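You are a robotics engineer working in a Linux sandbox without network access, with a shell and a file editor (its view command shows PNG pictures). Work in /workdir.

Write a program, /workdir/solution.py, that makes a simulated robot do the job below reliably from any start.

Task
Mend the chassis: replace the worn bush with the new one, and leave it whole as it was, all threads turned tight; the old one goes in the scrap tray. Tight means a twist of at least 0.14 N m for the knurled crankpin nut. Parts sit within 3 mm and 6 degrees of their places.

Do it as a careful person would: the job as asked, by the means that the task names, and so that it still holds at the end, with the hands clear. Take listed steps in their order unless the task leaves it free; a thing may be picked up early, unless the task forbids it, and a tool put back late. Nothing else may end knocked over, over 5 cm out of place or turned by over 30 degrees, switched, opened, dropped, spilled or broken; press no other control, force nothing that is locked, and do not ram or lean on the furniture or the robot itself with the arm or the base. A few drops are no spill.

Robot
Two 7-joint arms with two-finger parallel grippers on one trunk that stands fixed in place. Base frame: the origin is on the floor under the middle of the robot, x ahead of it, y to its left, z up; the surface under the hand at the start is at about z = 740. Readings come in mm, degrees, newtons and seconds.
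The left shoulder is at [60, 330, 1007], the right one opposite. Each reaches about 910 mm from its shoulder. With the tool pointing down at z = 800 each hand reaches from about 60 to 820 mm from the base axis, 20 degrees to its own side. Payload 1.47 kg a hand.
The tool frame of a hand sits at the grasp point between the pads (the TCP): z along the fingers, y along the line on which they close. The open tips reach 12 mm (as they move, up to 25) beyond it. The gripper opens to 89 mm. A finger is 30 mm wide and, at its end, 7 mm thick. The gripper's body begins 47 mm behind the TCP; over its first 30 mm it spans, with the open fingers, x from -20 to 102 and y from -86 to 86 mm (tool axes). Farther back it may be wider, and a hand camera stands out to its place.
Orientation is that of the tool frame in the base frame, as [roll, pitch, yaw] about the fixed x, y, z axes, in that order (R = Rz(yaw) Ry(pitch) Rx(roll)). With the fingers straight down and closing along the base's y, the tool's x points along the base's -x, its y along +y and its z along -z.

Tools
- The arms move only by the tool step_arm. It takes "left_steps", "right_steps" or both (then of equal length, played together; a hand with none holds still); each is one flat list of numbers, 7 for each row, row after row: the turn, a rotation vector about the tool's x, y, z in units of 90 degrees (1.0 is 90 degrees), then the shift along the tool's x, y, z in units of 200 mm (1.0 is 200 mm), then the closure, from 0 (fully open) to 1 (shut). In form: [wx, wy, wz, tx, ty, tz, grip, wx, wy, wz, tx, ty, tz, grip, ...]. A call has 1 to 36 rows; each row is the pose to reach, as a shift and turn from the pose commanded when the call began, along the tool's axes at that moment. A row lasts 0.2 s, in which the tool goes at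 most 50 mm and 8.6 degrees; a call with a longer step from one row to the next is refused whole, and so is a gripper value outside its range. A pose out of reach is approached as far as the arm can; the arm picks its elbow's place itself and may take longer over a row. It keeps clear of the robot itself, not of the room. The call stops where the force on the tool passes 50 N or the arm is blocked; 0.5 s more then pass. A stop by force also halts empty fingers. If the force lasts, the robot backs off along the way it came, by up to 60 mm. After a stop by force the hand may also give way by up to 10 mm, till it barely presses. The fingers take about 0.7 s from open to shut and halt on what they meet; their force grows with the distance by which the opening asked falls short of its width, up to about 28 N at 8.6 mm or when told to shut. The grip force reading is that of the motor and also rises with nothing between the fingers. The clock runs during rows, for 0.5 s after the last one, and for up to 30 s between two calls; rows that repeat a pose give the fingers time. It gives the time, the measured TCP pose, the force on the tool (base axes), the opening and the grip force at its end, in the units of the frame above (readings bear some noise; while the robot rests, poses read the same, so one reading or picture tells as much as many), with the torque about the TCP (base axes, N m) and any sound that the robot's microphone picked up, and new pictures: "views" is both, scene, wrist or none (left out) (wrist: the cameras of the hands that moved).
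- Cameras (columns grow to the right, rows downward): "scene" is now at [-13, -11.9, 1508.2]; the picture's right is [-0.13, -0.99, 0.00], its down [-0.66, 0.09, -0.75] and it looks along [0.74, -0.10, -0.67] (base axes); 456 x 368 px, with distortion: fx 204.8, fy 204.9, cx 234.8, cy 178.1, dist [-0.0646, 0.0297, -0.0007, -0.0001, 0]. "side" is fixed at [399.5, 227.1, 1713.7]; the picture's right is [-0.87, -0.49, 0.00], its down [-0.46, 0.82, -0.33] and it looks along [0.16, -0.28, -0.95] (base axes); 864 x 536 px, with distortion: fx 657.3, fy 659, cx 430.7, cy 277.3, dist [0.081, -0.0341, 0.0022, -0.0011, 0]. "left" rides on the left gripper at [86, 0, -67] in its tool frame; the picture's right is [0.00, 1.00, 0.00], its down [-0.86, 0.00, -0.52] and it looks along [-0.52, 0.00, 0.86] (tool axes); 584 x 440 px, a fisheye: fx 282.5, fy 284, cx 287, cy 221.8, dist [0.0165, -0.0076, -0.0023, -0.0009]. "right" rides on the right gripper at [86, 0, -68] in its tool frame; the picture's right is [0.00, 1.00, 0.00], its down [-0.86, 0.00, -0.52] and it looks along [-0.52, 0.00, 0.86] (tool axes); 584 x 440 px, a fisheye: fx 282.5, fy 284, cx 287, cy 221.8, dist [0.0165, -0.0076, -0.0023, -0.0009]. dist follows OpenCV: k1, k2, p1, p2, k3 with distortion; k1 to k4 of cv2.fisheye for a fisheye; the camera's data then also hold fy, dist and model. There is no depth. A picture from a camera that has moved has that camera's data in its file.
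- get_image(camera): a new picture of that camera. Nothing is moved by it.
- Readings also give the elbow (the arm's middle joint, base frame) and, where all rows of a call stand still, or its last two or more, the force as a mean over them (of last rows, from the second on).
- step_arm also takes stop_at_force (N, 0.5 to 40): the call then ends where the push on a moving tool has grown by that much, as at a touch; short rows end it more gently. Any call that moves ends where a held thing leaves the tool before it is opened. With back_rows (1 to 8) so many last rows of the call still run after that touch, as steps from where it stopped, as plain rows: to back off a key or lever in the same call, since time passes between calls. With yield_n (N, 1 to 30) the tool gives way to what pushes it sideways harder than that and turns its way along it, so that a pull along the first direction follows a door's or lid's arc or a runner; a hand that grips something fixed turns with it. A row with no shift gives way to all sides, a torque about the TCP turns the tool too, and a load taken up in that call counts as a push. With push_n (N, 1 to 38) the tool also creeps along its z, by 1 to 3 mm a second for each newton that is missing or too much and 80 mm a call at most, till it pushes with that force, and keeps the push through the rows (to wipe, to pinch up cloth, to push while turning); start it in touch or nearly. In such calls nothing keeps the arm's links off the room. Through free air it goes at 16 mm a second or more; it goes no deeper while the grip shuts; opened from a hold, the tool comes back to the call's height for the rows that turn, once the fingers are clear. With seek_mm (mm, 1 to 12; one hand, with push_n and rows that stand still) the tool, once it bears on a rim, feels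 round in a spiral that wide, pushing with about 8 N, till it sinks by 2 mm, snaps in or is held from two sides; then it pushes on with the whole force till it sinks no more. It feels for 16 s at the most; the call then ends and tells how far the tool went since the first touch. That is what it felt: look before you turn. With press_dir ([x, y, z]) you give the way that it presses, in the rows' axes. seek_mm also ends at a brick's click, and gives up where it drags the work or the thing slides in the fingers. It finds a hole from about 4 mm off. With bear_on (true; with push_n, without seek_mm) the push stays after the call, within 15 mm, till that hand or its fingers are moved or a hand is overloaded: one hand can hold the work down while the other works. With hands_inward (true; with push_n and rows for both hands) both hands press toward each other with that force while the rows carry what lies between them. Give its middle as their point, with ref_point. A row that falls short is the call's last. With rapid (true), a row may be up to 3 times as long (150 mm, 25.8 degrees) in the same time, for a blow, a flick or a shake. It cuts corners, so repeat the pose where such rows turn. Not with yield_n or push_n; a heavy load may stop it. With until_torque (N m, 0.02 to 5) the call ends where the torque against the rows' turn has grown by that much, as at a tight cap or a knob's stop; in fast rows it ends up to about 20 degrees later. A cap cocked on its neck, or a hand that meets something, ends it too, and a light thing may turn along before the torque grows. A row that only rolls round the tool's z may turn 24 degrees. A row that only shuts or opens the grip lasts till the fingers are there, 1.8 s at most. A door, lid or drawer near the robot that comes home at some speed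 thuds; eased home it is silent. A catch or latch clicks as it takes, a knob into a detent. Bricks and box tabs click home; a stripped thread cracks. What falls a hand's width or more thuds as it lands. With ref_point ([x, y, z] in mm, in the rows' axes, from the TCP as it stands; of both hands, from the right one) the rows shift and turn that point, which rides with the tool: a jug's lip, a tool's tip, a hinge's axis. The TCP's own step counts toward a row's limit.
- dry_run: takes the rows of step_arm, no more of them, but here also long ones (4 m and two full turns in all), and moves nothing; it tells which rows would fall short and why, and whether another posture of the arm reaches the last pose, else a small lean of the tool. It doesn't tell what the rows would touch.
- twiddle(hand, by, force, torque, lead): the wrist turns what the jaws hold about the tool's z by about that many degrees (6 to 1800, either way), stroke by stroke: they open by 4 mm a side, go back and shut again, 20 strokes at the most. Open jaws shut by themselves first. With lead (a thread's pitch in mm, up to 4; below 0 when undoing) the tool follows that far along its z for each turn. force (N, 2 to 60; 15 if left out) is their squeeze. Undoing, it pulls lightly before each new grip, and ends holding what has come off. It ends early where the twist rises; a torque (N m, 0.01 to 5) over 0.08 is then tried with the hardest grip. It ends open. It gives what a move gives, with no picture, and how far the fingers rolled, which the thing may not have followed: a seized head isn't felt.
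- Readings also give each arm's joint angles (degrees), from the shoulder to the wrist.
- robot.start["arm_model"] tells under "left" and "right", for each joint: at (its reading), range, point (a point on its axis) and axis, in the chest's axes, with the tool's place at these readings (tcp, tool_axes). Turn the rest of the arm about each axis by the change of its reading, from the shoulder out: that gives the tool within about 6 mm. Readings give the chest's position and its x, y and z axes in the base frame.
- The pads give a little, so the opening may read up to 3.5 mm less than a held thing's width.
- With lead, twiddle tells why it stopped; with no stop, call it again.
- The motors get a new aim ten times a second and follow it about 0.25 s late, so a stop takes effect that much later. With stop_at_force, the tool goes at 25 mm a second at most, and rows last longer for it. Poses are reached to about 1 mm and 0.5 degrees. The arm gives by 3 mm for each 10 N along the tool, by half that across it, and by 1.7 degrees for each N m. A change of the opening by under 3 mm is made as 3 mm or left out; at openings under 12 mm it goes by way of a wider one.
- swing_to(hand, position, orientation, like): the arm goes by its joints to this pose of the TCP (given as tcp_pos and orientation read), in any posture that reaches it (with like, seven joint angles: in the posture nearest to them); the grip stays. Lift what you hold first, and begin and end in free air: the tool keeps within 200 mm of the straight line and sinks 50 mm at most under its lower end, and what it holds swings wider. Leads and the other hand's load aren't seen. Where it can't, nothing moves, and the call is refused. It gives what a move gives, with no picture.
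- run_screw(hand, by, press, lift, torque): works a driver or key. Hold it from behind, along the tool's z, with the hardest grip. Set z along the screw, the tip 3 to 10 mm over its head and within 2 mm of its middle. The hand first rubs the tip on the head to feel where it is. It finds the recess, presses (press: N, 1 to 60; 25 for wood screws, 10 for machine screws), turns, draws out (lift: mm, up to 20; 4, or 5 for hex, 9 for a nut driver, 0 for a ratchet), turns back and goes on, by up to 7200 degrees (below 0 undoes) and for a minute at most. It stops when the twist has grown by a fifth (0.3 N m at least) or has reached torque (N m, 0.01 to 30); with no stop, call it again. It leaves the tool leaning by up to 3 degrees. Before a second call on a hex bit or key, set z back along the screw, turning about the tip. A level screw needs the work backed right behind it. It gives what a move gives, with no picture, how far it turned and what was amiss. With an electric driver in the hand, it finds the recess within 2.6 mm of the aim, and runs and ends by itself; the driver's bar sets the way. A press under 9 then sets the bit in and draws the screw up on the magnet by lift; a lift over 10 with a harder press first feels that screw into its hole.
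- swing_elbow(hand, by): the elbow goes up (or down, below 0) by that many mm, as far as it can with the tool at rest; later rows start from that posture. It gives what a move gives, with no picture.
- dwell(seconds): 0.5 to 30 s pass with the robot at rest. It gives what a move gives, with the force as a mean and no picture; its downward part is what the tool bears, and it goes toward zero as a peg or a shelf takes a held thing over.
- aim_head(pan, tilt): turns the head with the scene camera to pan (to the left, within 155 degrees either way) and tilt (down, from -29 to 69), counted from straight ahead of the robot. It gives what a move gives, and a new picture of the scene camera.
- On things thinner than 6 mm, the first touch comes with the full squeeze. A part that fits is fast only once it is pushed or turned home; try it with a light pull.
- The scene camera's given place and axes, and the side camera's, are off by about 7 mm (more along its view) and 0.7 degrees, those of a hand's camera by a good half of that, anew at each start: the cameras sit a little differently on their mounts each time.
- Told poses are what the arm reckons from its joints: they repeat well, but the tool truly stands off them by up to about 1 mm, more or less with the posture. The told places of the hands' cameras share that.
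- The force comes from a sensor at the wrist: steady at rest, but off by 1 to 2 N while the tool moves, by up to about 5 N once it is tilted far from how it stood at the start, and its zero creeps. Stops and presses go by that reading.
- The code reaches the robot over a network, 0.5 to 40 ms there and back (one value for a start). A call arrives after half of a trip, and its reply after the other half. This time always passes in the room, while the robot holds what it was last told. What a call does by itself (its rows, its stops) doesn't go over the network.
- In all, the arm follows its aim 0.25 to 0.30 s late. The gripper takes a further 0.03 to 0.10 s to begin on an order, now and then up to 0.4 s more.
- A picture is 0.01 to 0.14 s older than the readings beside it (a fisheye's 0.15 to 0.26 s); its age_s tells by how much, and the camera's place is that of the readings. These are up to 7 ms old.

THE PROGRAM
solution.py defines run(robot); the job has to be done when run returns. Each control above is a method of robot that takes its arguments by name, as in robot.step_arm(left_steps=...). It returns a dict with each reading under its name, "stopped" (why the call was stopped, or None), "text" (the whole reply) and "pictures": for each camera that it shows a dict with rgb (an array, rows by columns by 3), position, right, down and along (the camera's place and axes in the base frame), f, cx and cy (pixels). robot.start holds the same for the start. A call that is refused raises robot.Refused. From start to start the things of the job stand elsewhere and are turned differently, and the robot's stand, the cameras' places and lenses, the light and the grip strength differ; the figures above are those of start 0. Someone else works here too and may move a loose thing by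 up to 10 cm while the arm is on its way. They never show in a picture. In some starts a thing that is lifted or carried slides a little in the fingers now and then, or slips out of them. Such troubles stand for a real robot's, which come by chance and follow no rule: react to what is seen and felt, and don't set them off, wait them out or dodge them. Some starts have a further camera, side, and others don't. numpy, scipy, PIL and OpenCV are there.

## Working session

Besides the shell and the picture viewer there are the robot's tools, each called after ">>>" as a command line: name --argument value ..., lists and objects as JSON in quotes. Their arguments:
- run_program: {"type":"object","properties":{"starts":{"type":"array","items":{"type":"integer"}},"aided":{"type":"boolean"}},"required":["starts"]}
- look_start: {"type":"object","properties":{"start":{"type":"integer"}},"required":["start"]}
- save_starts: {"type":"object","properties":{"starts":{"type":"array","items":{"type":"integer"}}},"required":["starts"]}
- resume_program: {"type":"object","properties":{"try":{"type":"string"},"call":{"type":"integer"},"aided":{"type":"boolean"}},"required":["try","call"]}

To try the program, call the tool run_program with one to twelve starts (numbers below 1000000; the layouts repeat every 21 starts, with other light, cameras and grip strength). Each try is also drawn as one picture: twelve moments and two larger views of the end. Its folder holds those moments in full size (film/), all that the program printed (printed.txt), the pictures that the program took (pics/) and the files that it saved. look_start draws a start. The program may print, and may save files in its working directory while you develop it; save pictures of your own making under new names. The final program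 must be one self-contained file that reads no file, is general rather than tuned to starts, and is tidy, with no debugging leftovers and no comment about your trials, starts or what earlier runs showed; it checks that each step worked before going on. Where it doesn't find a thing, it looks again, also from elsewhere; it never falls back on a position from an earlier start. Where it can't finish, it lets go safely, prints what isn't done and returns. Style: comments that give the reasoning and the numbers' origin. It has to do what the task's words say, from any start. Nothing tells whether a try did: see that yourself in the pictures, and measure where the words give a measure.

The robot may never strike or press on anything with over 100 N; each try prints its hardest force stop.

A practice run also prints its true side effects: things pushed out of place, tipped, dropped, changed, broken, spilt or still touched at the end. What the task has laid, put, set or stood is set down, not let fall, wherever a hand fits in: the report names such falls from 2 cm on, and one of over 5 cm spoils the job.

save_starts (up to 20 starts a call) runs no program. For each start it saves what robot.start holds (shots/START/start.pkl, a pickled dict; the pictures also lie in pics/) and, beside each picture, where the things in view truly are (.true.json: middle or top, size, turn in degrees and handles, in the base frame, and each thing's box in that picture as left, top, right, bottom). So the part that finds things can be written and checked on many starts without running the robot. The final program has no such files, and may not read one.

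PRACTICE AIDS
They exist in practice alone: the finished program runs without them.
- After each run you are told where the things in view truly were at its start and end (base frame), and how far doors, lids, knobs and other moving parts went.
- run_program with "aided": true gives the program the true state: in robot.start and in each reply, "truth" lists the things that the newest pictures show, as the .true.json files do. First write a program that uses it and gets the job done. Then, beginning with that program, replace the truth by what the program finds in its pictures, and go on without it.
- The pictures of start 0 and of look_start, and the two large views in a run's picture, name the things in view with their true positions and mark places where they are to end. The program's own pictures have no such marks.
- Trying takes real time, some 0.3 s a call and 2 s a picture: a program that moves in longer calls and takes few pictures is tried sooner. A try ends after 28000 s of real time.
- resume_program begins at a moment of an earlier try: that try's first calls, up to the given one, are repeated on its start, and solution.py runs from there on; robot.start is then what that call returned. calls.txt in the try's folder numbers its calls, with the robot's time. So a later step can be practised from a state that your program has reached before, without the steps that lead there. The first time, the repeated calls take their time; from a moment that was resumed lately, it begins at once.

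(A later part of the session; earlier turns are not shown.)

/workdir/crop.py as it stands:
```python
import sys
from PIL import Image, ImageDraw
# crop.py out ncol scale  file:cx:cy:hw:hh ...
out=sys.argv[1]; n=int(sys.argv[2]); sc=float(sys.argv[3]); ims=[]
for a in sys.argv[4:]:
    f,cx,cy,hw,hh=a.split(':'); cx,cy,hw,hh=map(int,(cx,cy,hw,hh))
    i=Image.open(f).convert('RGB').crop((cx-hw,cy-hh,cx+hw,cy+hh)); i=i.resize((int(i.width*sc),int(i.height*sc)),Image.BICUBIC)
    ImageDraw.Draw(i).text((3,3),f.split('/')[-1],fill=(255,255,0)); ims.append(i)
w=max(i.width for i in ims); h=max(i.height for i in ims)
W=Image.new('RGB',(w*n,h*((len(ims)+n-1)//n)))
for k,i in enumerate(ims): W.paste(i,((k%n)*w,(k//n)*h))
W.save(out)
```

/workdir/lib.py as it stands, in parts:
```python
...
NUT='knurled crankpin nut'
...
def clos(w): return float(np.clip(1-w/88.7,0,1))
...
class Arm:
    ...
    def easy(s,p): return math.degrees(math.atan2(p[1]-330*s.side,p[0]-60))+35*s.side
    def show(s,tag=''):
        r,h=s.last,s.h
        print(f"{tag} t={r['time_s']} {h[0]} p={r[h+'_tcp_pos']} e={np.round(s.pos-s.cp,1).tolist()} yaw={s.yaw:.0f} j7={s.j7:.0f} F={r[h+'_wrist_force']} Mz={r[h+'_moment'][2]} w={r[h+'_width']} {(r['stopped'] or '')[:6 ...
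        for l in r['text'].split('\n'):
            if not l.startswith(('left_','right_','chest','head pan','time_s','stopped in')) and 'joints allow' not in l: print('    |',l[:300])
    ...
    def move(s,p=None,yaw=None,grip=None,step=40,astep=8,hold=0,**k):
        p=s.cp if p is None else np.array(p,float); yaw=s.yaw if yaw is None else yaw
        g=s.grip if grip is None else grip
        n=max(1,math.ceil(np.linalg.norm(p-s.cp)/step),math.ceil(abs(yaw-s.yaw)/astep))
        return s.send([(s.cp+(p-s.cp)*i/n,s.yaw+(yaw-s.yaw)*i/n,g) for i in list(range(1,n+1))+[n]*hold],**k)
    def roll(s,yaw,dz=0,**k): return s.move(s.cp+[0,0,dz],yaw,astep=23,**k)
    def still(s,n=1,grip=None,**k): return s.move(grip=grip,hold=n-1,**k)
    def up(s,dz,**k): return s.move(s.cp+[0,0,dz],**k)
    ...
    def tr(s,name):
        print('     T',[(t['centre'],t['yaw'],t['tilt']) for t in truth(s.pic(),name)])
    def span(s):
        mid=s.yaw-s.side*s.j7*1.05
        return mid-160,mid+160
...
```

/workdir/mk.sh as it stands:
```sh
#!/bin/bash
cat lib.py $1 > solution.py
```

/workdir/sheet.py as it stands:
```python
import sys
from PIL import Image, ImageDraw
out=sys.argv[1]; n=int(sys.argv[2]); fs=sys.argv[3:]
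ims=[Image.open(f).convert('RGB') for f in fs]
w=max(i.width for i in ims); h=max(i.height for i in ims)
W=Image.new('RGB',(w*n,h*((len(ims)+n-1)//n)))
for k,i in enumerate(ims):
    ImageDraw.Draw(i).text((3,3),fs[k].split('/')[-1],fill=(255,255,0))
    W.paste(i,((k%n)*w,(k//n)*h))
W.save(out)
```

>>> run_program --starts '[0]' --aided true

```text
start 0: the program ran to its end; ended at 235 s after 125 calls; force stops 0; side effects: cw bush new is still touched; picture: runs/008_start0/film.png
truly, at the start (base frame, mm): new bush middle [732.0, 236.0, 747.0], turned -63.0 degrees; crankpin bush middle [659.0, -120.0, 808.0], turned -90.0 degrees; short coupling rod middle [659.0, -20.0, 810.0], turned -90.0 degrees; knurled crankpin nut middle [659.0, 80.0, 822.0], turned -90.0 degrees; knurled crankpin nut middle [659.0, -120.0, 822.0], turned -90.0 degrees; worn bush middle [659.0, 80.0, 808.0], turned -90.0 degrees; tray top [521.0, -252.0, 744.0], turned -109.0 degrees; scrap tray middle [521.0, -252.0, 754.0], turned -109.0 degrees
truly, at the end (base frame, mm): new bush middle [659.0, 79.0, 847.0], turned -77.0 degrees; crankpin bush middle [659.0, -120.0, 808.0], turned -90.0 degrees; short coupling rod middle [499.0, 20.0, 745.0], turned -90.0 degrees; knurled crankpin nut middle [479.0, 250.0, 746.0], turned 28.0 degrees; knurled crankpin nut middle [400.0, -130.0, 746.0], turned 6.0 degrees; worn bush middle [420.0, 100.0, 747.0], turned -99.0 degrees; tray top [521.0, -252.0, 744.0], turned -109.0 degrees; scrap tray middle [521.0, -252.0, 754.0], turned -109.0 degrees; chassis leaflet middle [886.0, -72.0, 873.0], turned -95.0 degrees; fire bar middle [445.0, -637.0, 764.0], turned 0.0 degrees; fire bar middle [445.0, -670.0,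 764.0], turned 0.0 degrees; fire bar middle [445.0, -703.0, 764.0], turned 0.0 degrees
undo t=20.0 l p=[657.7,80.0,843.9] e=[-1.3,0.0,-0.2] yaw=335 j7=153 F=[-3.0,2.5,0.7] Mz=-0.02 w=25.7 
undo t=72.8 l p=[658.8,79.1,850.6] e=[-0.2,-0.9,-0.2] yaw=335 j7=152 F=[-0.6,-0.2,0.5] Mz=-0.01 w=26.0 
lift t=75.3 l p=[658.7,80.2,870.4] e=[-0.3,0.2,-0.4] yaw=335 j7=153 F=[-0.2,0.2,-0.6] Mz=0.0 w=26.0 
down t=84.9 l p=[479.5,250.0,771.1] e=[-0.5,0.0,0.0] yaw=24 j7=-154 F=[-0.2,0.1,0.0] Mz=-0.01 w=26.0 stopped in row 7 (left hand): the force on the tool changed 
undo t=108.7 r p=[658.7,-119.9,843.8] e=[-0.3,0.1,-0.3] yaw=-27 j7=-157 F=[0.5,0.0,0.5] Mz=-0.03 w=26.0 
undo t=161.3 r p=[658.5,-120.0,850.2] e=[-0.5,0.0,-0.6] yaw=-27 j7=-157 F=[0.4,0.1,0.1] Mz=0.0 w=26.0 
lift t=163.8 r p=[659.0,-120.1,870.1] e=[0.0,-0.1,-0.7] yaw=-27 j7=-157 F=[0.2,-0.4,-0.6] Mz=-0.01 w=26.0 
down t=170.2 r p=[399.9,-130.0,774.5] e=[-0.1,0.0,0.0] yaw=-5 j7=-160 F=[0.6,-0.4,0.0] Mz=-0.01 w=25.7 stopped in row 4 (right hand): the force on the tool changed
at rod t=179.9 r p=[658.5,-20.4,831.0] e=[-0.5,-0.4,0.0] yaw=-90 j7=-82 F=[0.4,-0.4,0.2] Mz=0.0 w=40.0 
grip rod t=181.5 r p=[658.6,-20.4,831.1] e=[-0.4,-0.4,0.1] yaw=-90 j7=-82 F=[0.6,-0.5,0.3] Mz=-0.02 w=16.1 
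lift rod t=183.3 r p=[658.5,-20.4,833.6] e=[-0.5,-0.4,-1.4] yaw=-90 j7=-82 F=[1.0,-0.1,-3.4] Mz=-0.04 w=16.1 
lift rod t=185.1 r p=[658.6,-20.5,838.4] e=[-0.4,-0.5,-0.6] yaw=-90 j7=-82 F=[0.7,-0.4,-3.2] Mz=-0.02 w=16.1 
lift rod t=186.9 r p=[658.4,-20.4,842.6] e=[-0.6,-0.4,-0.4] yaw=-90 j7=-82 F=[0.4,-0.3,-3.0] Mz=-0.01 w=16.1 
lift rod t=189.2 r p=[658.6,-20.5,862.3] e=[-0.4,-0.5,-0.7] yaw=-90 j7=-81 F=[0.4,-0.2,-3.1] Mz=0.0 w=16.1 
down t=195.2 r p=[499.5,19.7,766.3] e=[-0.5,-0.3,0.0] yaw=-90 j7=-82 F=[0.5,-0.5,-2.3] Mz=0.01 w=16.1 stopped in row 9 (right hand): the force on the tool changed
grip bush t=211.3 l p=[658.5,79.2,831.1] e=[-0.5,-0.8,-0.4] yaw=12 j7=-152 F=[-0.4,0.3,-0.2] Mz=0.0 w=20.1 
lift bush t=214.9 l p=[659.1,79.3,867.9] e=[0.1,-0.7,-0.6] yaw=12 j7=-152 F=[-0.6,0.5,-1.0] Mz=-0.01 w=20.1 
down t=220.9 l p=[419.2,99.6,770.2] e=[-0.8,-0.4,0.0] yaw=2 j7=-150 F=[-0.7,0.6,-0.4] Mz=0.0 w=20.1 stopped in row 8 (left hand): the force on the tool changed 
grip new t=231.5 l p=[731.6,235.5,769.4] e=[-0.4,-0.5,-1.1] yaw=27 j7=-154 F=[-0.6,0.8,-0.3] Mz=0.0 w=20.1 
over pin t=235.1 l p=[658.9,79.1,869.4] e=[-0.1,-0.9,-0.6] yaw=12 j7=-152 F=[-0.4,0.4,-0.6] Mz=0.0 w=20.1
```

```bash
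cd /workdir; ls runs/008*/pics/*.png | xargs -n1 basename | tr '\n' ' '; cut -c1-200 runs/008*/printed.txt | head -6; tail -1 runs/008*/calls.txt
```

```text
000_left.png 000_right.png 000_scene.png 000_side.png 001_left.png 003_left.png 004_left.png 006_left.png 007_left.png 048_left.png 056_left.png 057_left.png 059_right.png 062_right.png 063_right.png 064_right.png 066_right.png 105_right.png 112_right.png 113_right.png 115_right.png 116_right.png 118_right.png 122_right.png 129_right.png 130_right.png 132_right.png 135_left.png 137_left.png 138_left.png 145_left.png 146_left.png 148_left.png 150_left.png 151_left.png 152_left.png 153_left.png 154_left.png undo t=20.0 l p=[657.7,80.0,843.9] e=[-1.3,0.0,-0.2] yaw=335 j7=153 F=[-3.0,2.5,0.7] Mz=-0.02 w=25.7 
undo t=72.8 l p=[658.8,79.1,850.6] e=[-0.2,-0.9,-0.2] yaw=335 j7=152 F=[-0.6,-0.2,0.5] Mz=-0.01 w=26.0 
lift t=75.3 l p=[658.7,80.2,870.4] e=[-0.3,0.2,-0.4] yaw=335 j7=153 F=[-0.2,0.2,-0.6] Mz=0.0 w=26.0 
down t=84.9 l p=[479.5,250.0,771.1] e=[-0.5,0.0,0.0] yaw=24 j7=-154 F=[-0.2,0.1,0.0] Mz=-0.01 w=26.0 stopped in row 7 (left hand): the force on the tool changed 
undo t=108.7 r p=[658.7,-119.9,843.8] e=[-0.3,0.1,-0.3] yaw=-27 j7=-157 F=[0.5,0.0,0.5] Mz=-0.03 w=26.0 
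undo t=161.3 r p=[658.5,-120.0,850.2] e=[-0.5,0.0,-0.6] yaw=-27 j7=-157 F=[0.4,0.1,0.1] Mz=0.0 w=26.0 
125 235.1 s step_arm
```

```bash
cd /workdir; P=runs/008_start0/pics; python3 crop.py /tmp/a.png 4 2.6 runs/007_start0/pics/078_left.png:287:290:70:60 $P/048_left.png:287:290:70:60 $P/105_right.png:287:290:70:60 $P/154_left.png:287:280:70:60  $P/003_left.png:287:240:70:60 $P/004_left.png:287:240:70:60 $P/006_left.png:287:240:70:60 $P/007_left.png:287:240:70:60 $P/062_right.png:287:240:70:60 $P/063_right.png:287:240:70:60 $P/064_right.png:287:240:70:60 $P/066_right.png:287:240:70:60;  python3 sheet.py /tmp/b.png 3 $P/122_right.png $P/129_right.png $P/130_right.png $P/006_left.png $P/146_left.png $P/148_left.png
```

```text
(no output)
```

View /tmp/a.png

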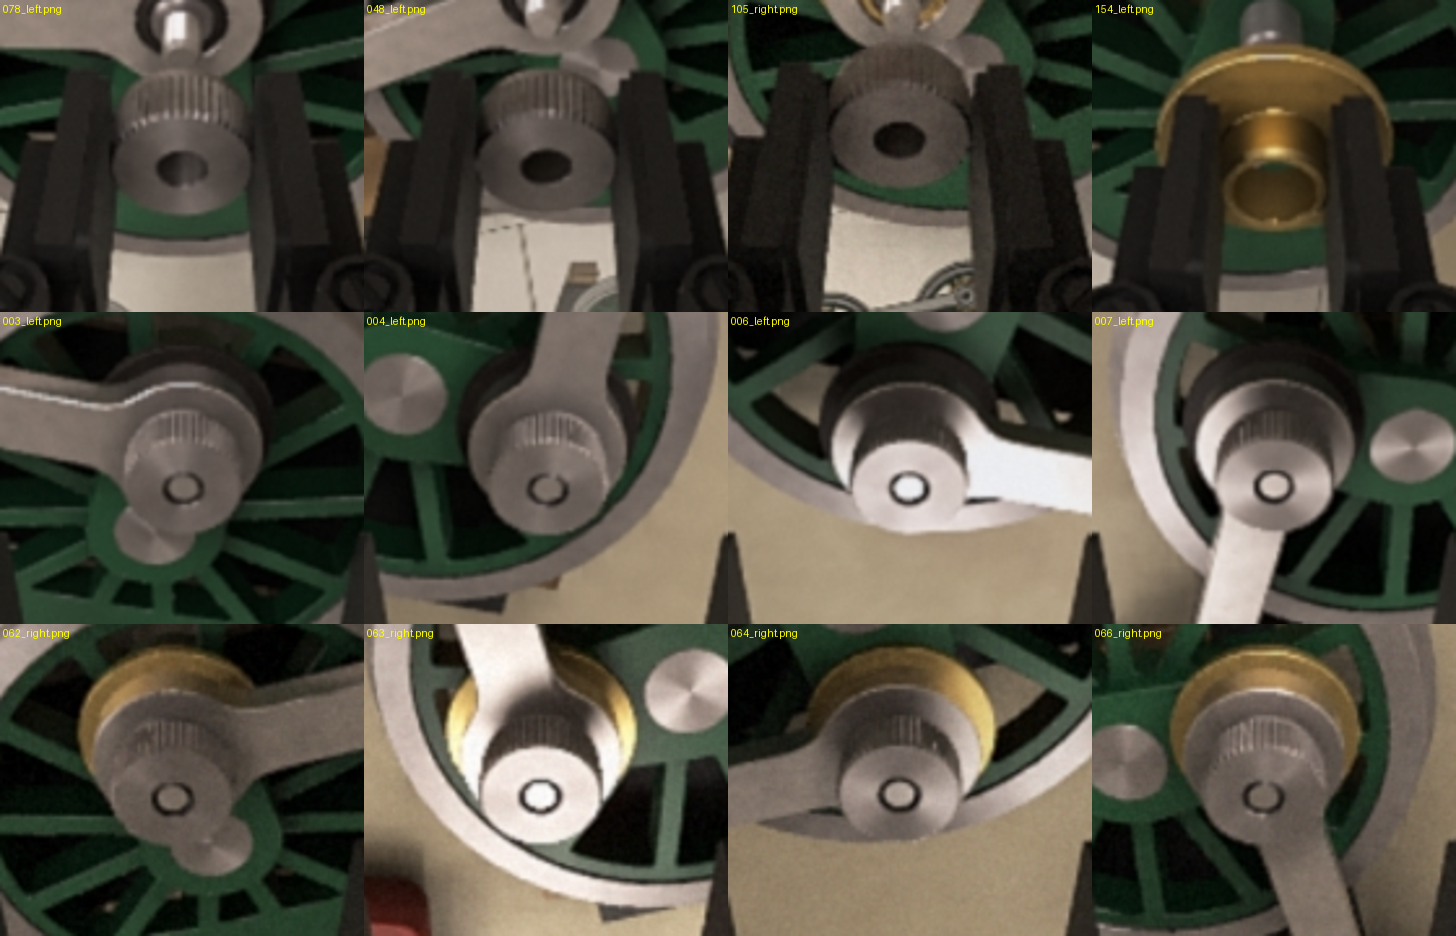

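View /tmp/b.png

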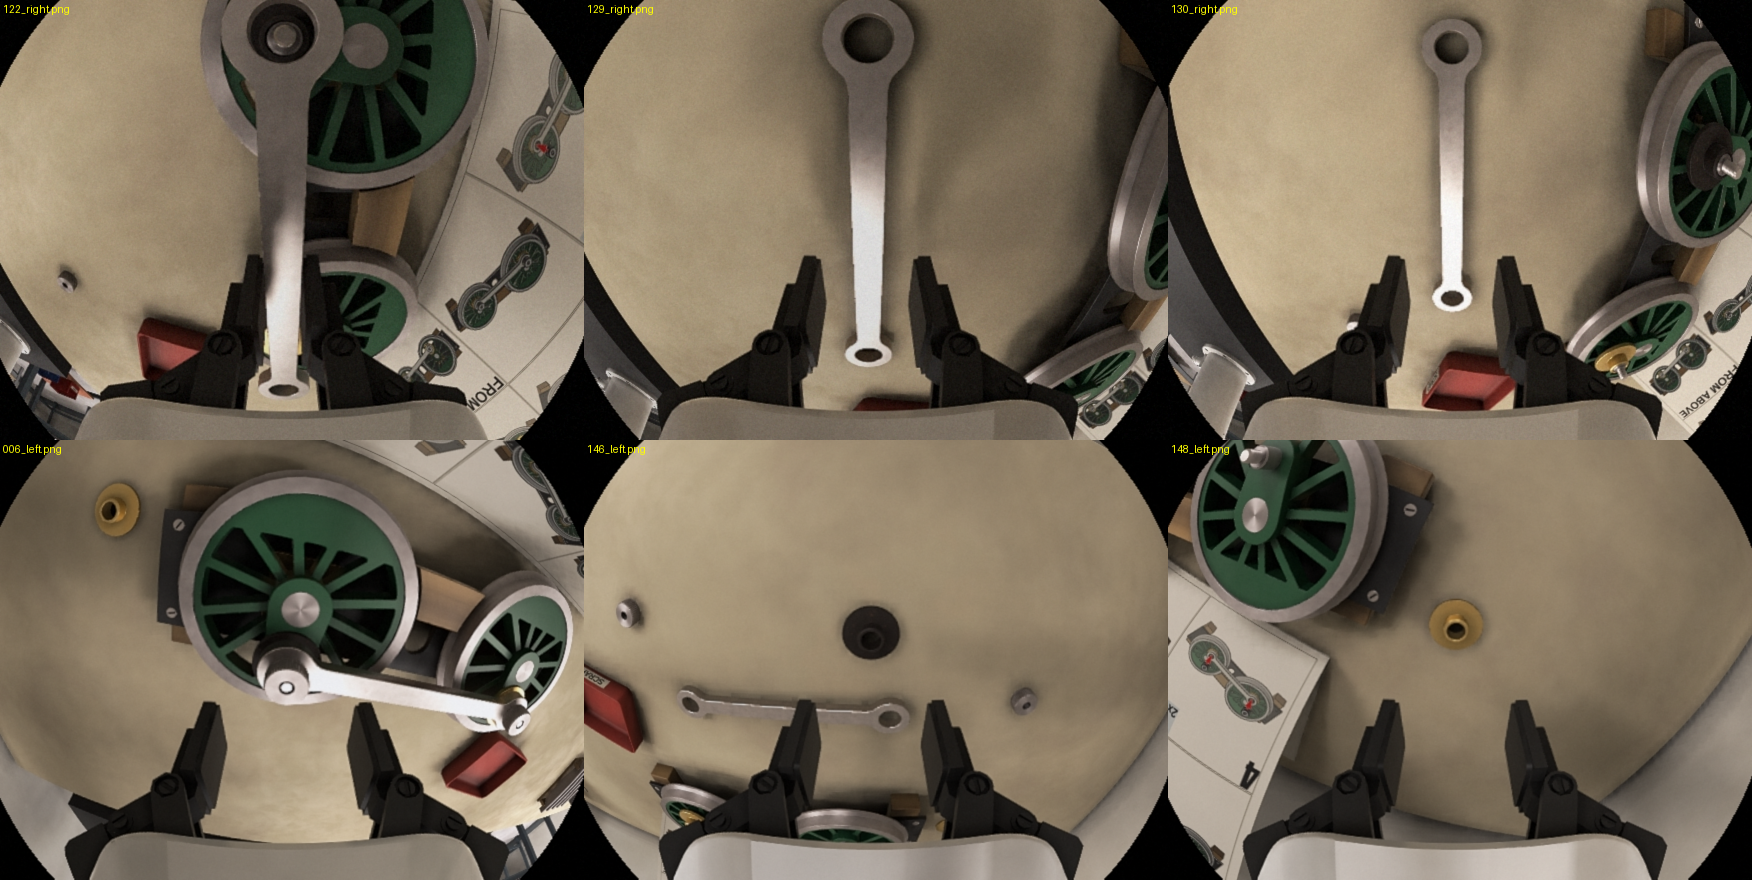

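```bash
cd /workdir; cat > e8.py <<'E'
def trial(a,xy,z0,z1,offs,tag,**k):
    for o in offs:
        a.move([xy[0]+o[0],xy[1]+o[1],z0],hold=2,step=10)
        a.move([xy[0]+o[0],xy[1]+o[1],z1],step=1.5,stop_at_force=8,tag=f'{tag}{o}')
        a.move([a.cp[0],a.cp[1],z0],step=3)
def run(robot):
    a=Arm(robot,'left'); b=Arm(robot,'right')
    P=np.array([659,80,829.]); Q=np.array([659,-120,829.])
    trial(a,P,850,827,[(1.5,0),(0,1.5),(0,2.5),(-2,0)],'bush')
    a.move([659,80,850],hold=1)
    a.move([659,80,827],step=1.5,stop_at_force=8,tag='bush home')
    a.still(1,grip=clos(36)); a.up(50,hold=1,views='wrist'); a.tr('new bush')
    a.move([450,300,950])
    b.move([500,20,900],-90,grip=clos(40))
    b.move([499.3,19.8,800],hold=1)
    b.move([499.3,19.8,766.5],step=10,hold=1)
    b.still(2,grip=1,tag='rod')
    b.up(100,step=20)
    b.move([659,-20,866],hold=2,views='wrist'); b.tr('short coupling rod')
    trial(b,(659,-20),848,826,[(1,0),(0,1),(0,2),(-2,0)],'rod')
    b.move([659,-20,848],hold=1,views='wrist')
    b.move([659,-20,826],step=1.5,stop_at_force=8,tag='rod home')
    b.still(1,grip=clos(36)); b.up(50,hold=1,views='wrist'); b.tr('short coupling rod')
    b.move([450,-250,950])
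    a.move([479,250,850],a.easy([479,250]),grip=clos(40))
    a.move([479,250,766.5],step=20,hold=1)
    a.still(2,grip=1,tag='nut')
    a.up(100,step=20)
    a.move([659,80,866],a.easy(P),hold=2,views='wrist'); a.tr(NUT)
    trial(a,P,860,845,[(1,0),(0,1),(0,2),(-2,0)],'nut')
    a.move([659,80,860],hold=1,views='wrist'); a.tr(NUT)
E
./mk.sh e8.py
```

```text
(no output)
```

>>> resume_program --try "008_start0" --call 125 --aided true

```text
start 0: the program ran to its end; ended at 343 s after 63 calls; force stops 0; side effects: cw nut is still touched; picture: runs/009_start0/film.png
truly, at the start (base frame, mm): new bush middle [732.0, 236.0, 747.0], turned -63.0 degrees; crankpin bush middle [659.0, -120.0, 808.0], turned -90.0 degrees; short coupling rod middle [659.0, -20.0, 810.0], turned -90.0 degrees; knurled crankpin nut middle [659.0, 80.0, 822.0], turned -90.0 degrees; knurled crankpin nut middle [659.0, -120.0, 822.0], turned -90.0 degrees; worn bush middle [659.0, 80.0, 808.0], turned -90.0 degrees; tray top [521.0, -252.0, 744.0], turned -109.0 degrees; scrap tray middle [521.0, -252.0, 754.0], turned -109.0 degrees
truly, at the end (base frame, mm): new bush middle [659.0, 81.0, 808.0], turned -76.0 degrees; crankpin bush middle [659.0, -119.0, 808.0], turned -88.0 degrees; short coupling rod middle [659.0, -19.0, 810.0], turned -90.0 degrees; knurled crankpin nut middle [659.0, 82.0, 839.0], turned 17.0 degrees; knurled crankpin nut middle [400.0, -130.0, 746.0], turned 6.0 degrees; worn bush middle [420.0, 100.0, 747.0], turned -99.0 degrees; tray top [521.0, -252.0, 744.0], turned -109.0 degrees; scrap tray middle [521.0, -252.0, 754.0], turned -109.0 degrees; chassis leaflet middle [886.0, -72.0, 873.0], turned -95.0 degrees; fire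 bar middle [445.0, -637.0, 764.0], turned 0.0 degrees
eft hand): the force on the tool changed
bush(0,1.5) t=245.2 l p=[658.8,80.1,830.6] e=[-0.2,-1.4,3.6] yaw=12 j7=-152 F=[-2.6,-1.5,4.1] Mz=0.0 w=20.1 
bush(0,2.5) t=250.9 l p=[659.1,83.0,845.4] e=[0.1,0.5,0.0] yaw=12 j7=-152 F=[-0.5,0.6,0.1] Mz=0.0 w=20.1 stopped in row 9 (left hand): the force on the tool changed 
bush(-2,0) t=256.8 l p=[658.1,80.0,830.4] e=[1.1,0.0,3.4] yaw=12 j7=-152 F=[2.1,-0.5,2.5] Mz=0.0 w=20.1 
bush home t=263.7 l p=[658.8,79.9,830.5] e=[-0.2,-0.1,3.5] yaw=12 j7=-152 F=[-2.8,1.2,4.5] Mz=0.01 w=20.1 
     T [([659.0, 81.0, 808.0], -77.0, 0)]
rod t=275.7 r p=[498.7,20.1,766.8] e=[-0.6,0.3,0.3] yaw=-90 j7=-64 F=[0.3,-0.1,0.6] Mz=0.03 w=16.1 
     T [([659.0, -19.0, 843.0], -90.0, 0)]
rod(1,0) t=284.4 r p=[659.7,-19.9,831.7] e=[-0.3,0.1,0.0] yaw=-90 j7=-71 F=[0.5,-0.4,-2.0] Mz=-0.02 w=16.1 stopped in row 15 (right hand): the force on the tool change
rod(0,1) t=291.1 r p=[659.2,-19.4,831.7] e=[0.2,-0.4,0.0] yaw=-90 j7=-71 F=[0.5,-1.6,-2.1] Mz=-0.04 w=16.1 stopped in row 15 (right hand): the force on the tool change
rod(0,2) t=296.5 r p=[659.5,-18.9,840.1] e=[0.5,-0.9,0.0] yaw=-90 j7=-71 F=[-0.2,-2.3,-1.4] Mz=0.06 w=16.1 stopped in row 10 (right hand): the force on the tool change
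rod(-2,0) t=302.8 r p=[658.2,-20.1,831.8] e=[1.2,-0.1,0.0] yaw=-90 j7=-71 F=[4.7,0.3,-1.6] Mz=-0.04 w=16.1 stopped in row 15 (right hand): the force on the tool change
rod home t=309.3 r p=[659.3,-19.5,831.6] e=[0.3,0.5,0.0] yaw=-90 j7=-70 F=[0.7,0.1,-1.5] Mz=0.0 w=16.1 stopped in row 15 (right hand): the force on the tool change
     T [([659.0, -19.0, 810.0], -90.0, 0)]
nut t=318.8 l p=[479.0,251.3,767.3] e=[0.0,1.3,0.8] yaw=24 j7=-152 F=[-0.6,0.1,0.6] Mz=0.0 w=26.0 
     T [([659.0, 81.0, 845.0], 17.0, 0), ([400.0, -130.0, 746.0], 6.0, 0)]
nut(1,0) t=326.3 l p=[660.2,80.2,853.8] e=[0.2,0.2,0.0] yaw=12 j7=-150 F=[-1.2,0.0,0.3] Mz=0.0 w=26.0 stopped in row 9 (left hand): the force on the tool changed 
nut(0,1) t=331.4 l p=[659.3,80.0,850.8] e=[0.3,-1.0,0.0] yaw=12 j7=-150 F=[-0.6,-1.7,0.1] Mz=-0.02 w=26.0 stopped in row 10 (left hand): the force on the tool changed
nut(0,2) t=336.3 l p=[659.7,83.3,855.1] e=[0.7,1.3,0.0] yaw=12 j7=-150 F=[-0.9,0.1,0.3] Mz=0.02 w=26.0 stopped in row 9 (left hand): the force on the tool changed 
nut(-2,0) t=340.8 l p=[659.1,80.0,850.7] e=[2.1,0.0,0.0] yaw=12 j7=-150 F=[2.4,-1.7,0.0] Mz=0.02 w=26.0 stopped in row 9 (left hand): the force on the tool changed 
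     T [([659.0, 82.0, 839.0], 17.0, 0), ([400.0, -130.0, 746.0], 6.0, 0)]
```

```bash
cd /workdir; head -5 runs/009*/printed.txt; tail -1 runs/009*/calls.txt
```

```text
bush(1.5,0) t=239.1 l p=[659.7,79.9,843.6] e=[-0.8,-0.1,0.0] yaw=12 j7=-152 F=[-1.0,0.5,-0.5] Mz=-0.01 w=20.1 stopped in row 10 (left hand): the force on the tool changed
bush(0,1.5) t=245.2 l p=[658.8,80.1,830.6] e=[-0.2,-1.4,3.6] yaw=12 j7=-152 F=[-2.6,-1.5,4.1] Mz=0.0 w=20.1 
bush(0,2.5) t=250.9 l p=[659.1,83.0,845.4] e=[0.1,0.5,0.0] yaw=12 j7=-152 F=[-0.5,0.6,0.1] Mz=0.0 w=20.1 stopped in row 9 (left hand): the force on the tool changed 
bush(-2,0) t=256.8 l p=[658.1,80.0,830.4] e=[1.1,0.0,3.4] yaw=12 j7=-152 F=[2.1,-0.5,2.5] Mz=0.0 w=20.1 
bush home t=263.7 l p=[658.8,79.9,830.5] e=[-0.2,-0.1,3.5] yaw=12 j7=-152 F=[-2.8,1.2,4.5] Mz=0.01 w=20.1 
188 343.1 s get_image
```

```bash
cd /workdir; cat > e9.py <<'E'
def run(robot):
    a=Arm(robot,'left'); b=Arm(robot,'right')
    P=np.array([659,80,829.]); Q=np.array([659,-120,829.])
    a.move([659,79,860],hold=1)
    a.move([659,79,845],step=1.5,stop_at_force=6,tag='on')
    a.still(1,grip=clos(36)); a.move([659,80,850],hold=1); a.tr(NUT)
    lo,hi=a.span()
    for i in range(10):
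        a.still(1,grip=clos(36)); a.roll(hi); a.still(1,grip=1)
        r=a.roll(lo,-1.25*(hi-lo)/360,tag='in',until_torque=0.1)
        if i in (0,1): a.tr(NUT)
        if r['stopped']: break
    a.tr(NUT)
    for i in range(10):
        a.roll(a.yaw-3,hold=2,tag='tight')
        if abs(a.moment[2])>0.27: break
    a.tr(NUT)
    a.still(1,grip=clos(36)); a.up(50); a.move([450,300,950])
    b.move([400,-130,850],b.easy([400,-130]),grip=clos(40))
    b.move([400,-130,766.5],step=20,hold=1)
    b.still(2,grip=1,tag='nut')
    b.up(100,step=20)
    b.move([659,-120,866],b.easy(Q),hold=2,views='wrist'); b.tr(NUT)
    b.move([661.5,-118,859],hold=1)
    b.still(8,push_n=8,seek_mm=4,tag='seek'); b.tr(NUT)
    b.still(1,grip=clos(36)); b.move([659,-120,850],hold=1); b.tr(NUT)
    lo,hi=b.span()
    for i in range(10):
        b.still(1,grip=clos(36)); b.roll(hi); b.still(1,grip=1)
        if i<2: r=b.roll(lo,0,tag='inpush',until_torque=0.1,push_n=3)
        else: r=b.roll(lo,-1.25*(hi-lo)/360,tag='in',until_torque=0.1)
        if i in (0,1): b.tr(NUT)
        if r['stopped']: break
    b.last=robot.twiddle(hand='right',by=60,torque=0.2,lead=1.25); b.show('twiddle'); b.tr(NUT)
E
./mk.sh e9.py
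```

```text
(no output)
```

>>> resume_program --try "009_start0" --call 187 --aided true

```text
start 0: the program ran to its end; ended at 522 s after 92 calls; force stops 0; side effects: none; picture: runs/010_start0/film.png
truly, at the start (base frame, mm): new bush middle [732.0, 236.0, 747.0], turned -63.0 degrees; crankpin bush middle [659.0, -120.0, 808.0], turned -90.0 degrees; short coupling rod middle [659.0, -20.0, 810.0], turned -90.0 degrees; knurled crankpin nut middle [659.0, 80.0, 822.0], turned -90.0 degrees; knurled crankpin nut middle [659.0, -120.0, 822.0], turned -90.0 degrees; worn bush middle [659.0, 80.0, 808.0], turned -90.0 degrees; tray top [521.0, -252.0, 744.0], turned -109.0 degrees; scrap tray middle [521.0, -252.0, 754.0], turned -109.0 degrees
truly, at the end (base frame, mm): new bush middle [659.0, 80.0, 808.0], turned -76.0 degrees; crankpin bush middle [659.0, -120.0, 808.0], turned -88.0 degrees; short coupling rod middle [660.0, -20.0, 810.0], turned -90.0 degrees; knurled crankpin nut middle [659.0, 80.0, 822.0], turned 16.0 degrees; knurled crankpin nut middle [659.0, -120.0, 822.0], turned 0.0 degrees; worn bush middle [420.0, 100.0, 747.0], turned -99.0 degrees; tray top [521.0, -252.0, 744.0], turned -109.0 degrees; scrap tray middle [521.0, -252.0, 754.0], turned -109.0 degrees; chassis leaflet middle [886.0, -72.0, 873.0], turned -95.0 degrees
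3,-0.1,-0.2] yaw=90 j7=-77 F=[-0.6,0.3,0.3] Mz=0.17 w=25.7 
tight t=414.8 l p=[658.7,79.9,842.0] e=[-0.3,-0.1,-0.2] yaw=87 j7=-80 F=[-0.6,0.6,0.2] Mz=0.22 w=25.7 
tight t=416.0 l p=[658.7,79.9,842.0] e=[-0.3,-0.1,-0.2] yaw=84 j7=-83 F=[-1.1,0.2,0.2] Mz=0.23 w=25.7 
tight t=417.2 l p=[658.7,79.9,842.0] e=[-0.3,-0.1,-0.2] yaw=81 j7=-85 F=[-0.6,-0.2,0.1] Mz=0.25 w=25.7 
tight t=418.4 l p=[658.8,79.9,842.0] e=[-0.2,-0.1,-0.2] yaw=78 j7=-88 F=[-0.6,0.0,0.3] Mz=0.26 w=25.7 
tight t=419.5 l p=[658.8,79.9,841.9] e=[-0.2,-0.1,-0.3] yaw=75 j7=-90 F=[-0.7,0.0,0.0] Mz=0.29 w=25.7 
     T [([659.0, 80.0, 822.0], 16.0, 0), ([400.0, -130.0, 746.0], 6.0, 0)]
nut t=430.3 r p=[399.8,-131.1,765.8] e=[-0.2,-1.1,-0.7] yaw=-5 j7=-152 F=[0.2,-1.0,0.5] Mz=0.01 w=25.7 
     T [([659.0, 80.0, 822.0], 16.0, 0), ([658.0, -120.0, 846.0], -6.0, 0)]
seek t=443.9 r p=[659.8,-120.2,849.1] e=[0.0,0.0,0.0] yaw=-16 j7=-156 F=[0.8,-0.4,0.5] Mz=0.01 w=25.7 stopped in row 8 (right hand): it sank and bears again,or i
    | the right tool went since the first touch: [-2.3, -1.3, -4.7]
     T [([659.0, 80.0, 822.0], 16.0, 0), ([659.0, -120.0, 830.0], -6.0, 0)]
     T [([659.0, 80.0, 822.0], 16.0, 0), ([659.0, -120.0, 830.0], -6.0, 0)]
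inpush t=452.2 r p=[659.4,-120.2,848.3] e=[0.4,-0.2,0.0] yaw=-340 j7=153 F=[-1.5,-1.0,3.6] Mz=0.02 w=26.0 
     T [([659.0, 80.0, 822.0], 16.0, 0), ([659.0, -120.0, 829.0], 34.0, 0)]
inpush t=462.7 r p=[659.0,-120.0,845.6] e=[0.0,0.0,0.0] yaw=-339 j7=155 F=[-1.4,-2.8,2.1] Mz=0.02 w=26.0 
     T [([659.0, 80.0, 822.0], 16.0, 0), ([659.0, -120.0, 828.0], 73.0, 0)]
in t=473.4 r p=[659.0,-120.4,843.7] e=[0.0,-0.4,-0.8] yaw=-339 j7=155 F=[-0.4,-4.2,0.2] Mz=0.02 w=26.0 
in t=482.9 r p=[659.1,-120.1,842.7] e=[0.1,-0.1,-0.7] yaw=-339 j7=155 F=[-0.1,-1.8,0.2] Mz=0.02 w=25.7 
in t=492.0 r p=[659.3,-120.1,841.7] e=[0.3,-0.1,-0.6] yaw=-339 j7=155 F=[0.2,-0.9,0.1] Mz=-0.03 w=25.7 
in t=500.7 r p=[658.9,-120.5,840.4] e=[-0.1,-0.5,-0.8] yaw=-339 j7=154 F=[-1.1,-3.1,0.1] Mz=0.03 w=26.0 
in t=508.6 r p=[659.1,-120.1,839.8] e=[0.1,-0.1,0.0] yaw=-203 j7=27 F=[0.1,-0.7,0.2] Mz=-0.03 w=26.0 stopped in row 9 (right hand): the torque grew by the amount
twiddle t=522.1 r p=[659.3,-120.5,840.0] e=[0.3,-0.5,0.2] yaw=-203 j7=46 F=[0.3,-0.5,-0.1] Mz=0.0 w=38.8 the twist at the wrist rose to the torque asked for
    | fingers rolled: 31.0
    | strokes: 2
    | stopped: the twist at the wrist rose to the torque asked for
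     T [([659.0, 80.0, 822.0], 16.0, 0), ([659.0, -120.0, 822.0], 0.0, 0)]
```

```bash
cd /workdir; head -22 runs/010*/printed.txt | cut -c1-170; tail -1 runs/010*/calls.txt
```

```text
on t=345.9 l p=[658.9,79.8,854.4] e=[-0.1,0.8,0.0] yaw=12 j7=-149 F=[-0.6,0.4,0.1] Mz=0.0 w=26.0 stopped in row 8 (left hand): the force on the tool changed 
     T [([659.0, 80.0, 830.0], 18.0, 0), ([400.0, -130.0, 746.0], 6.0, 0)]
in t=356.4 l p=[658.8,79.9,848.6] e=[-0.2,-0.1,-0.3] yaw=9 j7=-152 F=[-0.7,-1.2,-0.1] Mz=0.01 w=25.7 
     T [([659.0, 80.0, 829.0], 58.0, 0), ([400.0, -130.0, 746.0], 6.0, 0)]
in t=365.3 l p=[658.8,79.6,847.5] e=[-0.2,-0.4,-0.3] yaw=9 j7=-152 F=[-0.4,-1.0,0.2] Mz=0.03 w=26.0 
     T [([659.0, 80.0, 828.0], 98.0, 0), ([400.0, -130.0, 746.0], 6.0, 0)]
in t=374.4 l p=[659.0,79.9,846.6] e=[0.0,-0.1,-0.1] yaw=9 j7=-152 F=[-0.4,-0.4,0.2] Mz=0.0 w=26.0 
in t=383.1 l p=[658.7,79.8,845.6] e=[-0.3,-0.2,0.0] yaw=9 j7=-152 F=[-0.4,-0.9,0.2] Mz=0.0 w=25.7 
in t=391.8 l p=[659.1,80.0,844.2] e=[0.1,0.0,-0.2] yaw=9 j7=-152 F=[-0.7,-1.2,-0.3] Mz=0.0 w=25.7 
in t=401.7 l p=[659.1,79.9,843.3] e=[0.1,-0.1,-0.0] yaw=9 j7=-152 F=[-0.4,-0.3,0.1] Mz=0.01 w=26.0 
in t=410.1 l p=[658.5,80.6,842.2] e=[-0.5,0.6,0.0] yaw=99 j7=-70 F=[-1.9,1.5,0.3] Mz=-0.13 w=26.0 stopped in row 12 (left hand): the torque grew by the amount
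     T [([659.0, 80.0, 822.0], 31.0, 0), ([400.0, -130.0, 746.0], 6.0, 0)]
tight t=411.3 l p=[658.5,80.5,842.2] e=[-0.5,0.5,0.0] yaw=96 j7=-72 F=[-0.5,2.8,0.3] Mz=0.16 w=26.0 
tight t=412.5 l p=[658.6,80.2,842.2] e=[-0.4,0.2,0.0] yaw=93 j7=-74 F=[-0.4,2.3,0.1] Mz=0.17 w=26.0 
tight t=413.7 l p=[658.7,79.9,842.0] e=[-0.3,-0.1,-0.2] yaw=90 j7=-77 F=[-0.6,0.3,0.3] Mz=0.17 w=25.7 
tight t=414.8 l p=[658.7,79.9,842.0] e=[-0.3,-0.1,-0.2] yaw=87 j7=-80 F=[-0.6,0.6,0.2] Mz=0.22 w=25.7 
tight t=416.0 l p=[658.7,79.9,842.0] e=[-0.3,-0.1,-0.2] yaw=84 j7=-83 F=[-1.1,0.2,0.2] Mz=0.23 w=25.7 
tight t=417.2 l p=[658.7,79.9,842.0] e=[-0.3,-0.1,-0.2] yaw=81 j7=-85 F=[-0.6,-0.2,0.1] Mz=0.25 w=25.7 
tight t=418.4 l p=[658.8,79.9,842.0] e=[-0.2,-0.1,-0.2] yaw=78 j7=-88 F=[-0.6,0.0,0.3] Mz=0.26 w=25.7 
tight t=419.5 l p=[658.8,79.9,841.9] e=[-0.2,-0.1,-0.3] yaw=75 j7=-90 F=[-0.7,0.0,0.0] Mz=0.29 w=25.7 
     T [([659.0, 80.0, 822.0], 16.0, 0), ([400.0, -130.0, 746.0], 6.0, 0)]
nut t=430.3 r p=[399.8,-131.1,765.8] e=[-0.2,-1.1,-0.7] yaw=-5 j7=-152 F=[0.2,-1.0,0.5] Mz=0.01 w=25.7 
279 522.2 s get_image
```

```bash
cd /workdir; cat > vis0.py <<'E'
import numpy as np, cv2, json
from PIL import Image
from scipy.spatial.transform import Rotation as Rot
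def load(f):
    d=json.load(open(f.replace('.png','.json')))
    d={k:(np.array(v) if isinstance(v,list) else v) for k,v in d.items()}
    d['rgb']=np.array(Image.open(f).convert('RGB')); return d
def project(p,X,mount=np.zeros(6)):
    A=np.array([p['right'],p['down'],p['along']])
    q=((X-p['position'])@A.T-mount[:3])@Rot.from_rotvec(mount[3:],degrees=True).as_matrix()
    k=p['dist']
    if p['model']=='fisheye':
        r=np.hypot(q[...,0],q[...,1])+1e-9; t=np.arctan2(r,q[...,2]); t2=t*t
        s=t*(1+t2*(k[0]+t2*(k[1]+t2*(k[2]+t2*k[3]))))/r
        x,y=q[...,0]*s,q[...,1]*s
    else:
        a,b=q[...,0]/q[...,2],q[...,1]/q[...,2]; r2=a*a+b*b; s=1+r2*(k[0]+r2*(k[1]+r2*k[4]))
        x=a*s+2*k[2]*a*b+k[3]*(r2+2*a*a); y=b*s+k[2]*(r2+2*b*b)+2*k[3]*a*b
    return np.stack([p['cx']+p['f']*x,p['cy']+p['fy']*y],-1)
def ortho(p,c,half,res,mount=np.zeros(6)):
    g=np.arange(-half,half,res)
    X=np.stack(np.broadcast_arrays(c[0]-g[:,None],c[1]-g[None,:],float(c[2])),-1)
    uv=project(p,X,mount).astype(np.float32)
    return cv2.remap(p['rgb'],uv[...,0],uv[...,1],cv2.INTER_CUBIC)
E
python3 - <<'E'
from vis0 import *
P='runs/008_start0/pics/'
ims=[]
for f in ('003_left','004_left','006_left','007_left'):
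    o=ortho(load(P+f+'.png'),(690,80,793),90,0.4)
    for r in (10,62,75): cv2.circle(o,(225,225),int(r/0.4),(255,255,0),1)
    ims.append(o)
ims2=[]
for f in ('003_left','004_left','006_left','007_left'):
    p=load(P+f+'.png'); x=p['rgb'].astype(float)+8
    g=np.log(x[...,1]/x[...,0]); q=dict(p); q['rgb']=np.repeat(np.clip(100+g*200,0,255).astype(np.uint8)[...,None],3,2)
    ims2.append(ortho(q,(690,80,793),90,0.4))
Image.fromarray(np.vstack([np.hstack(ims),np.hstack(ims2)])).save('/tmp/a.png')
E
```

```text
(no output)
```

View /tmp/a.png

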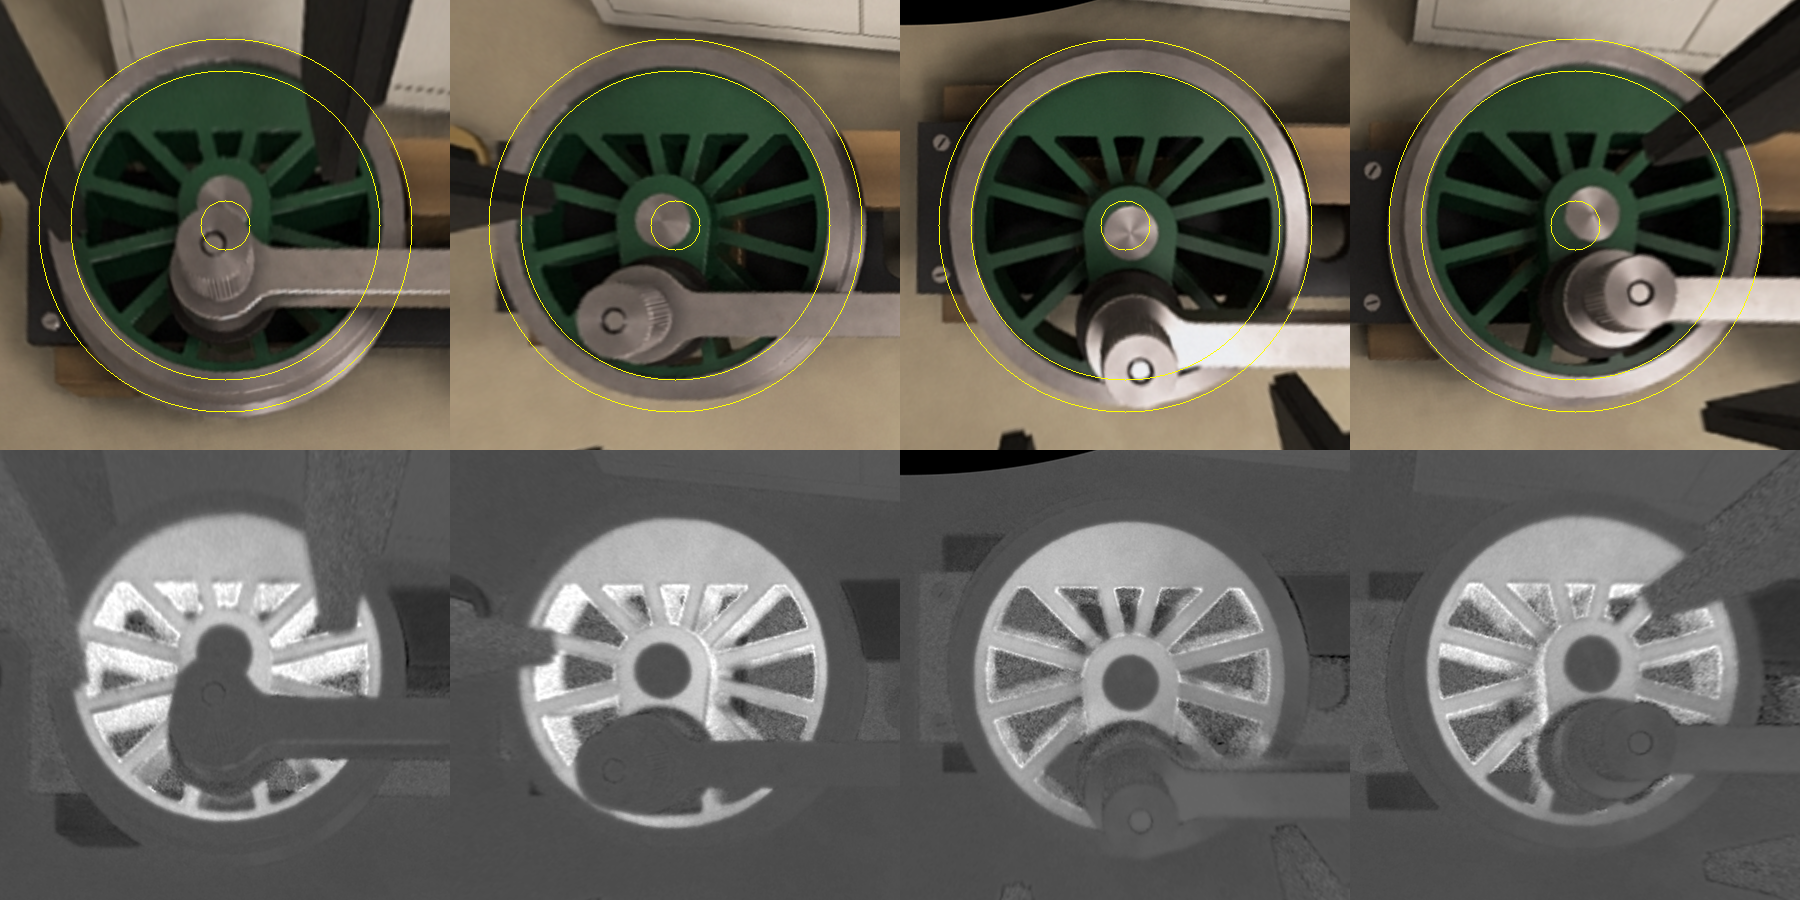

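```bash
cd /workdir; python3 - <<'E'
from vis0 import *
ims=[]
for s in (2,5,9,17,3,18):
    p=load(f'shots/{s}/pics/000_scene.png')
    o=ortho(p,(600,50,740),800,3.2)[100:400]
    for x in range(200,1100,100):
        r=int((1400-x)/3.2)-100; cv2.line(o,(0,r),(500,r),(0,255,255),1); cv2.putText(o,str(x),(0,r),0,0.35,(255,255,0))
    for y in range(-600,900,200):
        c=int((850-y)/3.2); cv2.line(o,(c,0),(c,300),(0,255,255),1); cv2.putText(o,str(y),(c,295),0,0.35,(255,255,0))
    ims.append(o)
a=ortho(load('shots/9/pics/000_side.png'),(640,100,770),175,0.7); b=ortho(load('shots/9/pics/000_left.png'),(640,100,770),175,0.7); c=ortho(load('shots/6/pics/000_side.png'),(640,30,775),250,1.0)
Image.fromarray(np.vstack([np.hstack(ims[:3]),np.hstack(ims[3:]),np.hstack([a,b,c])])).save('/tmp/a.png')
E
```

```text
Traceback (most recent call last):
  File "<stdin>", line 12, in <module>
ValueError: all the input array dimensions except for the concatenation axis must match exactly, but along dimension 0, the array at index 0 has size 501 and the array at index 2 has size 500
```

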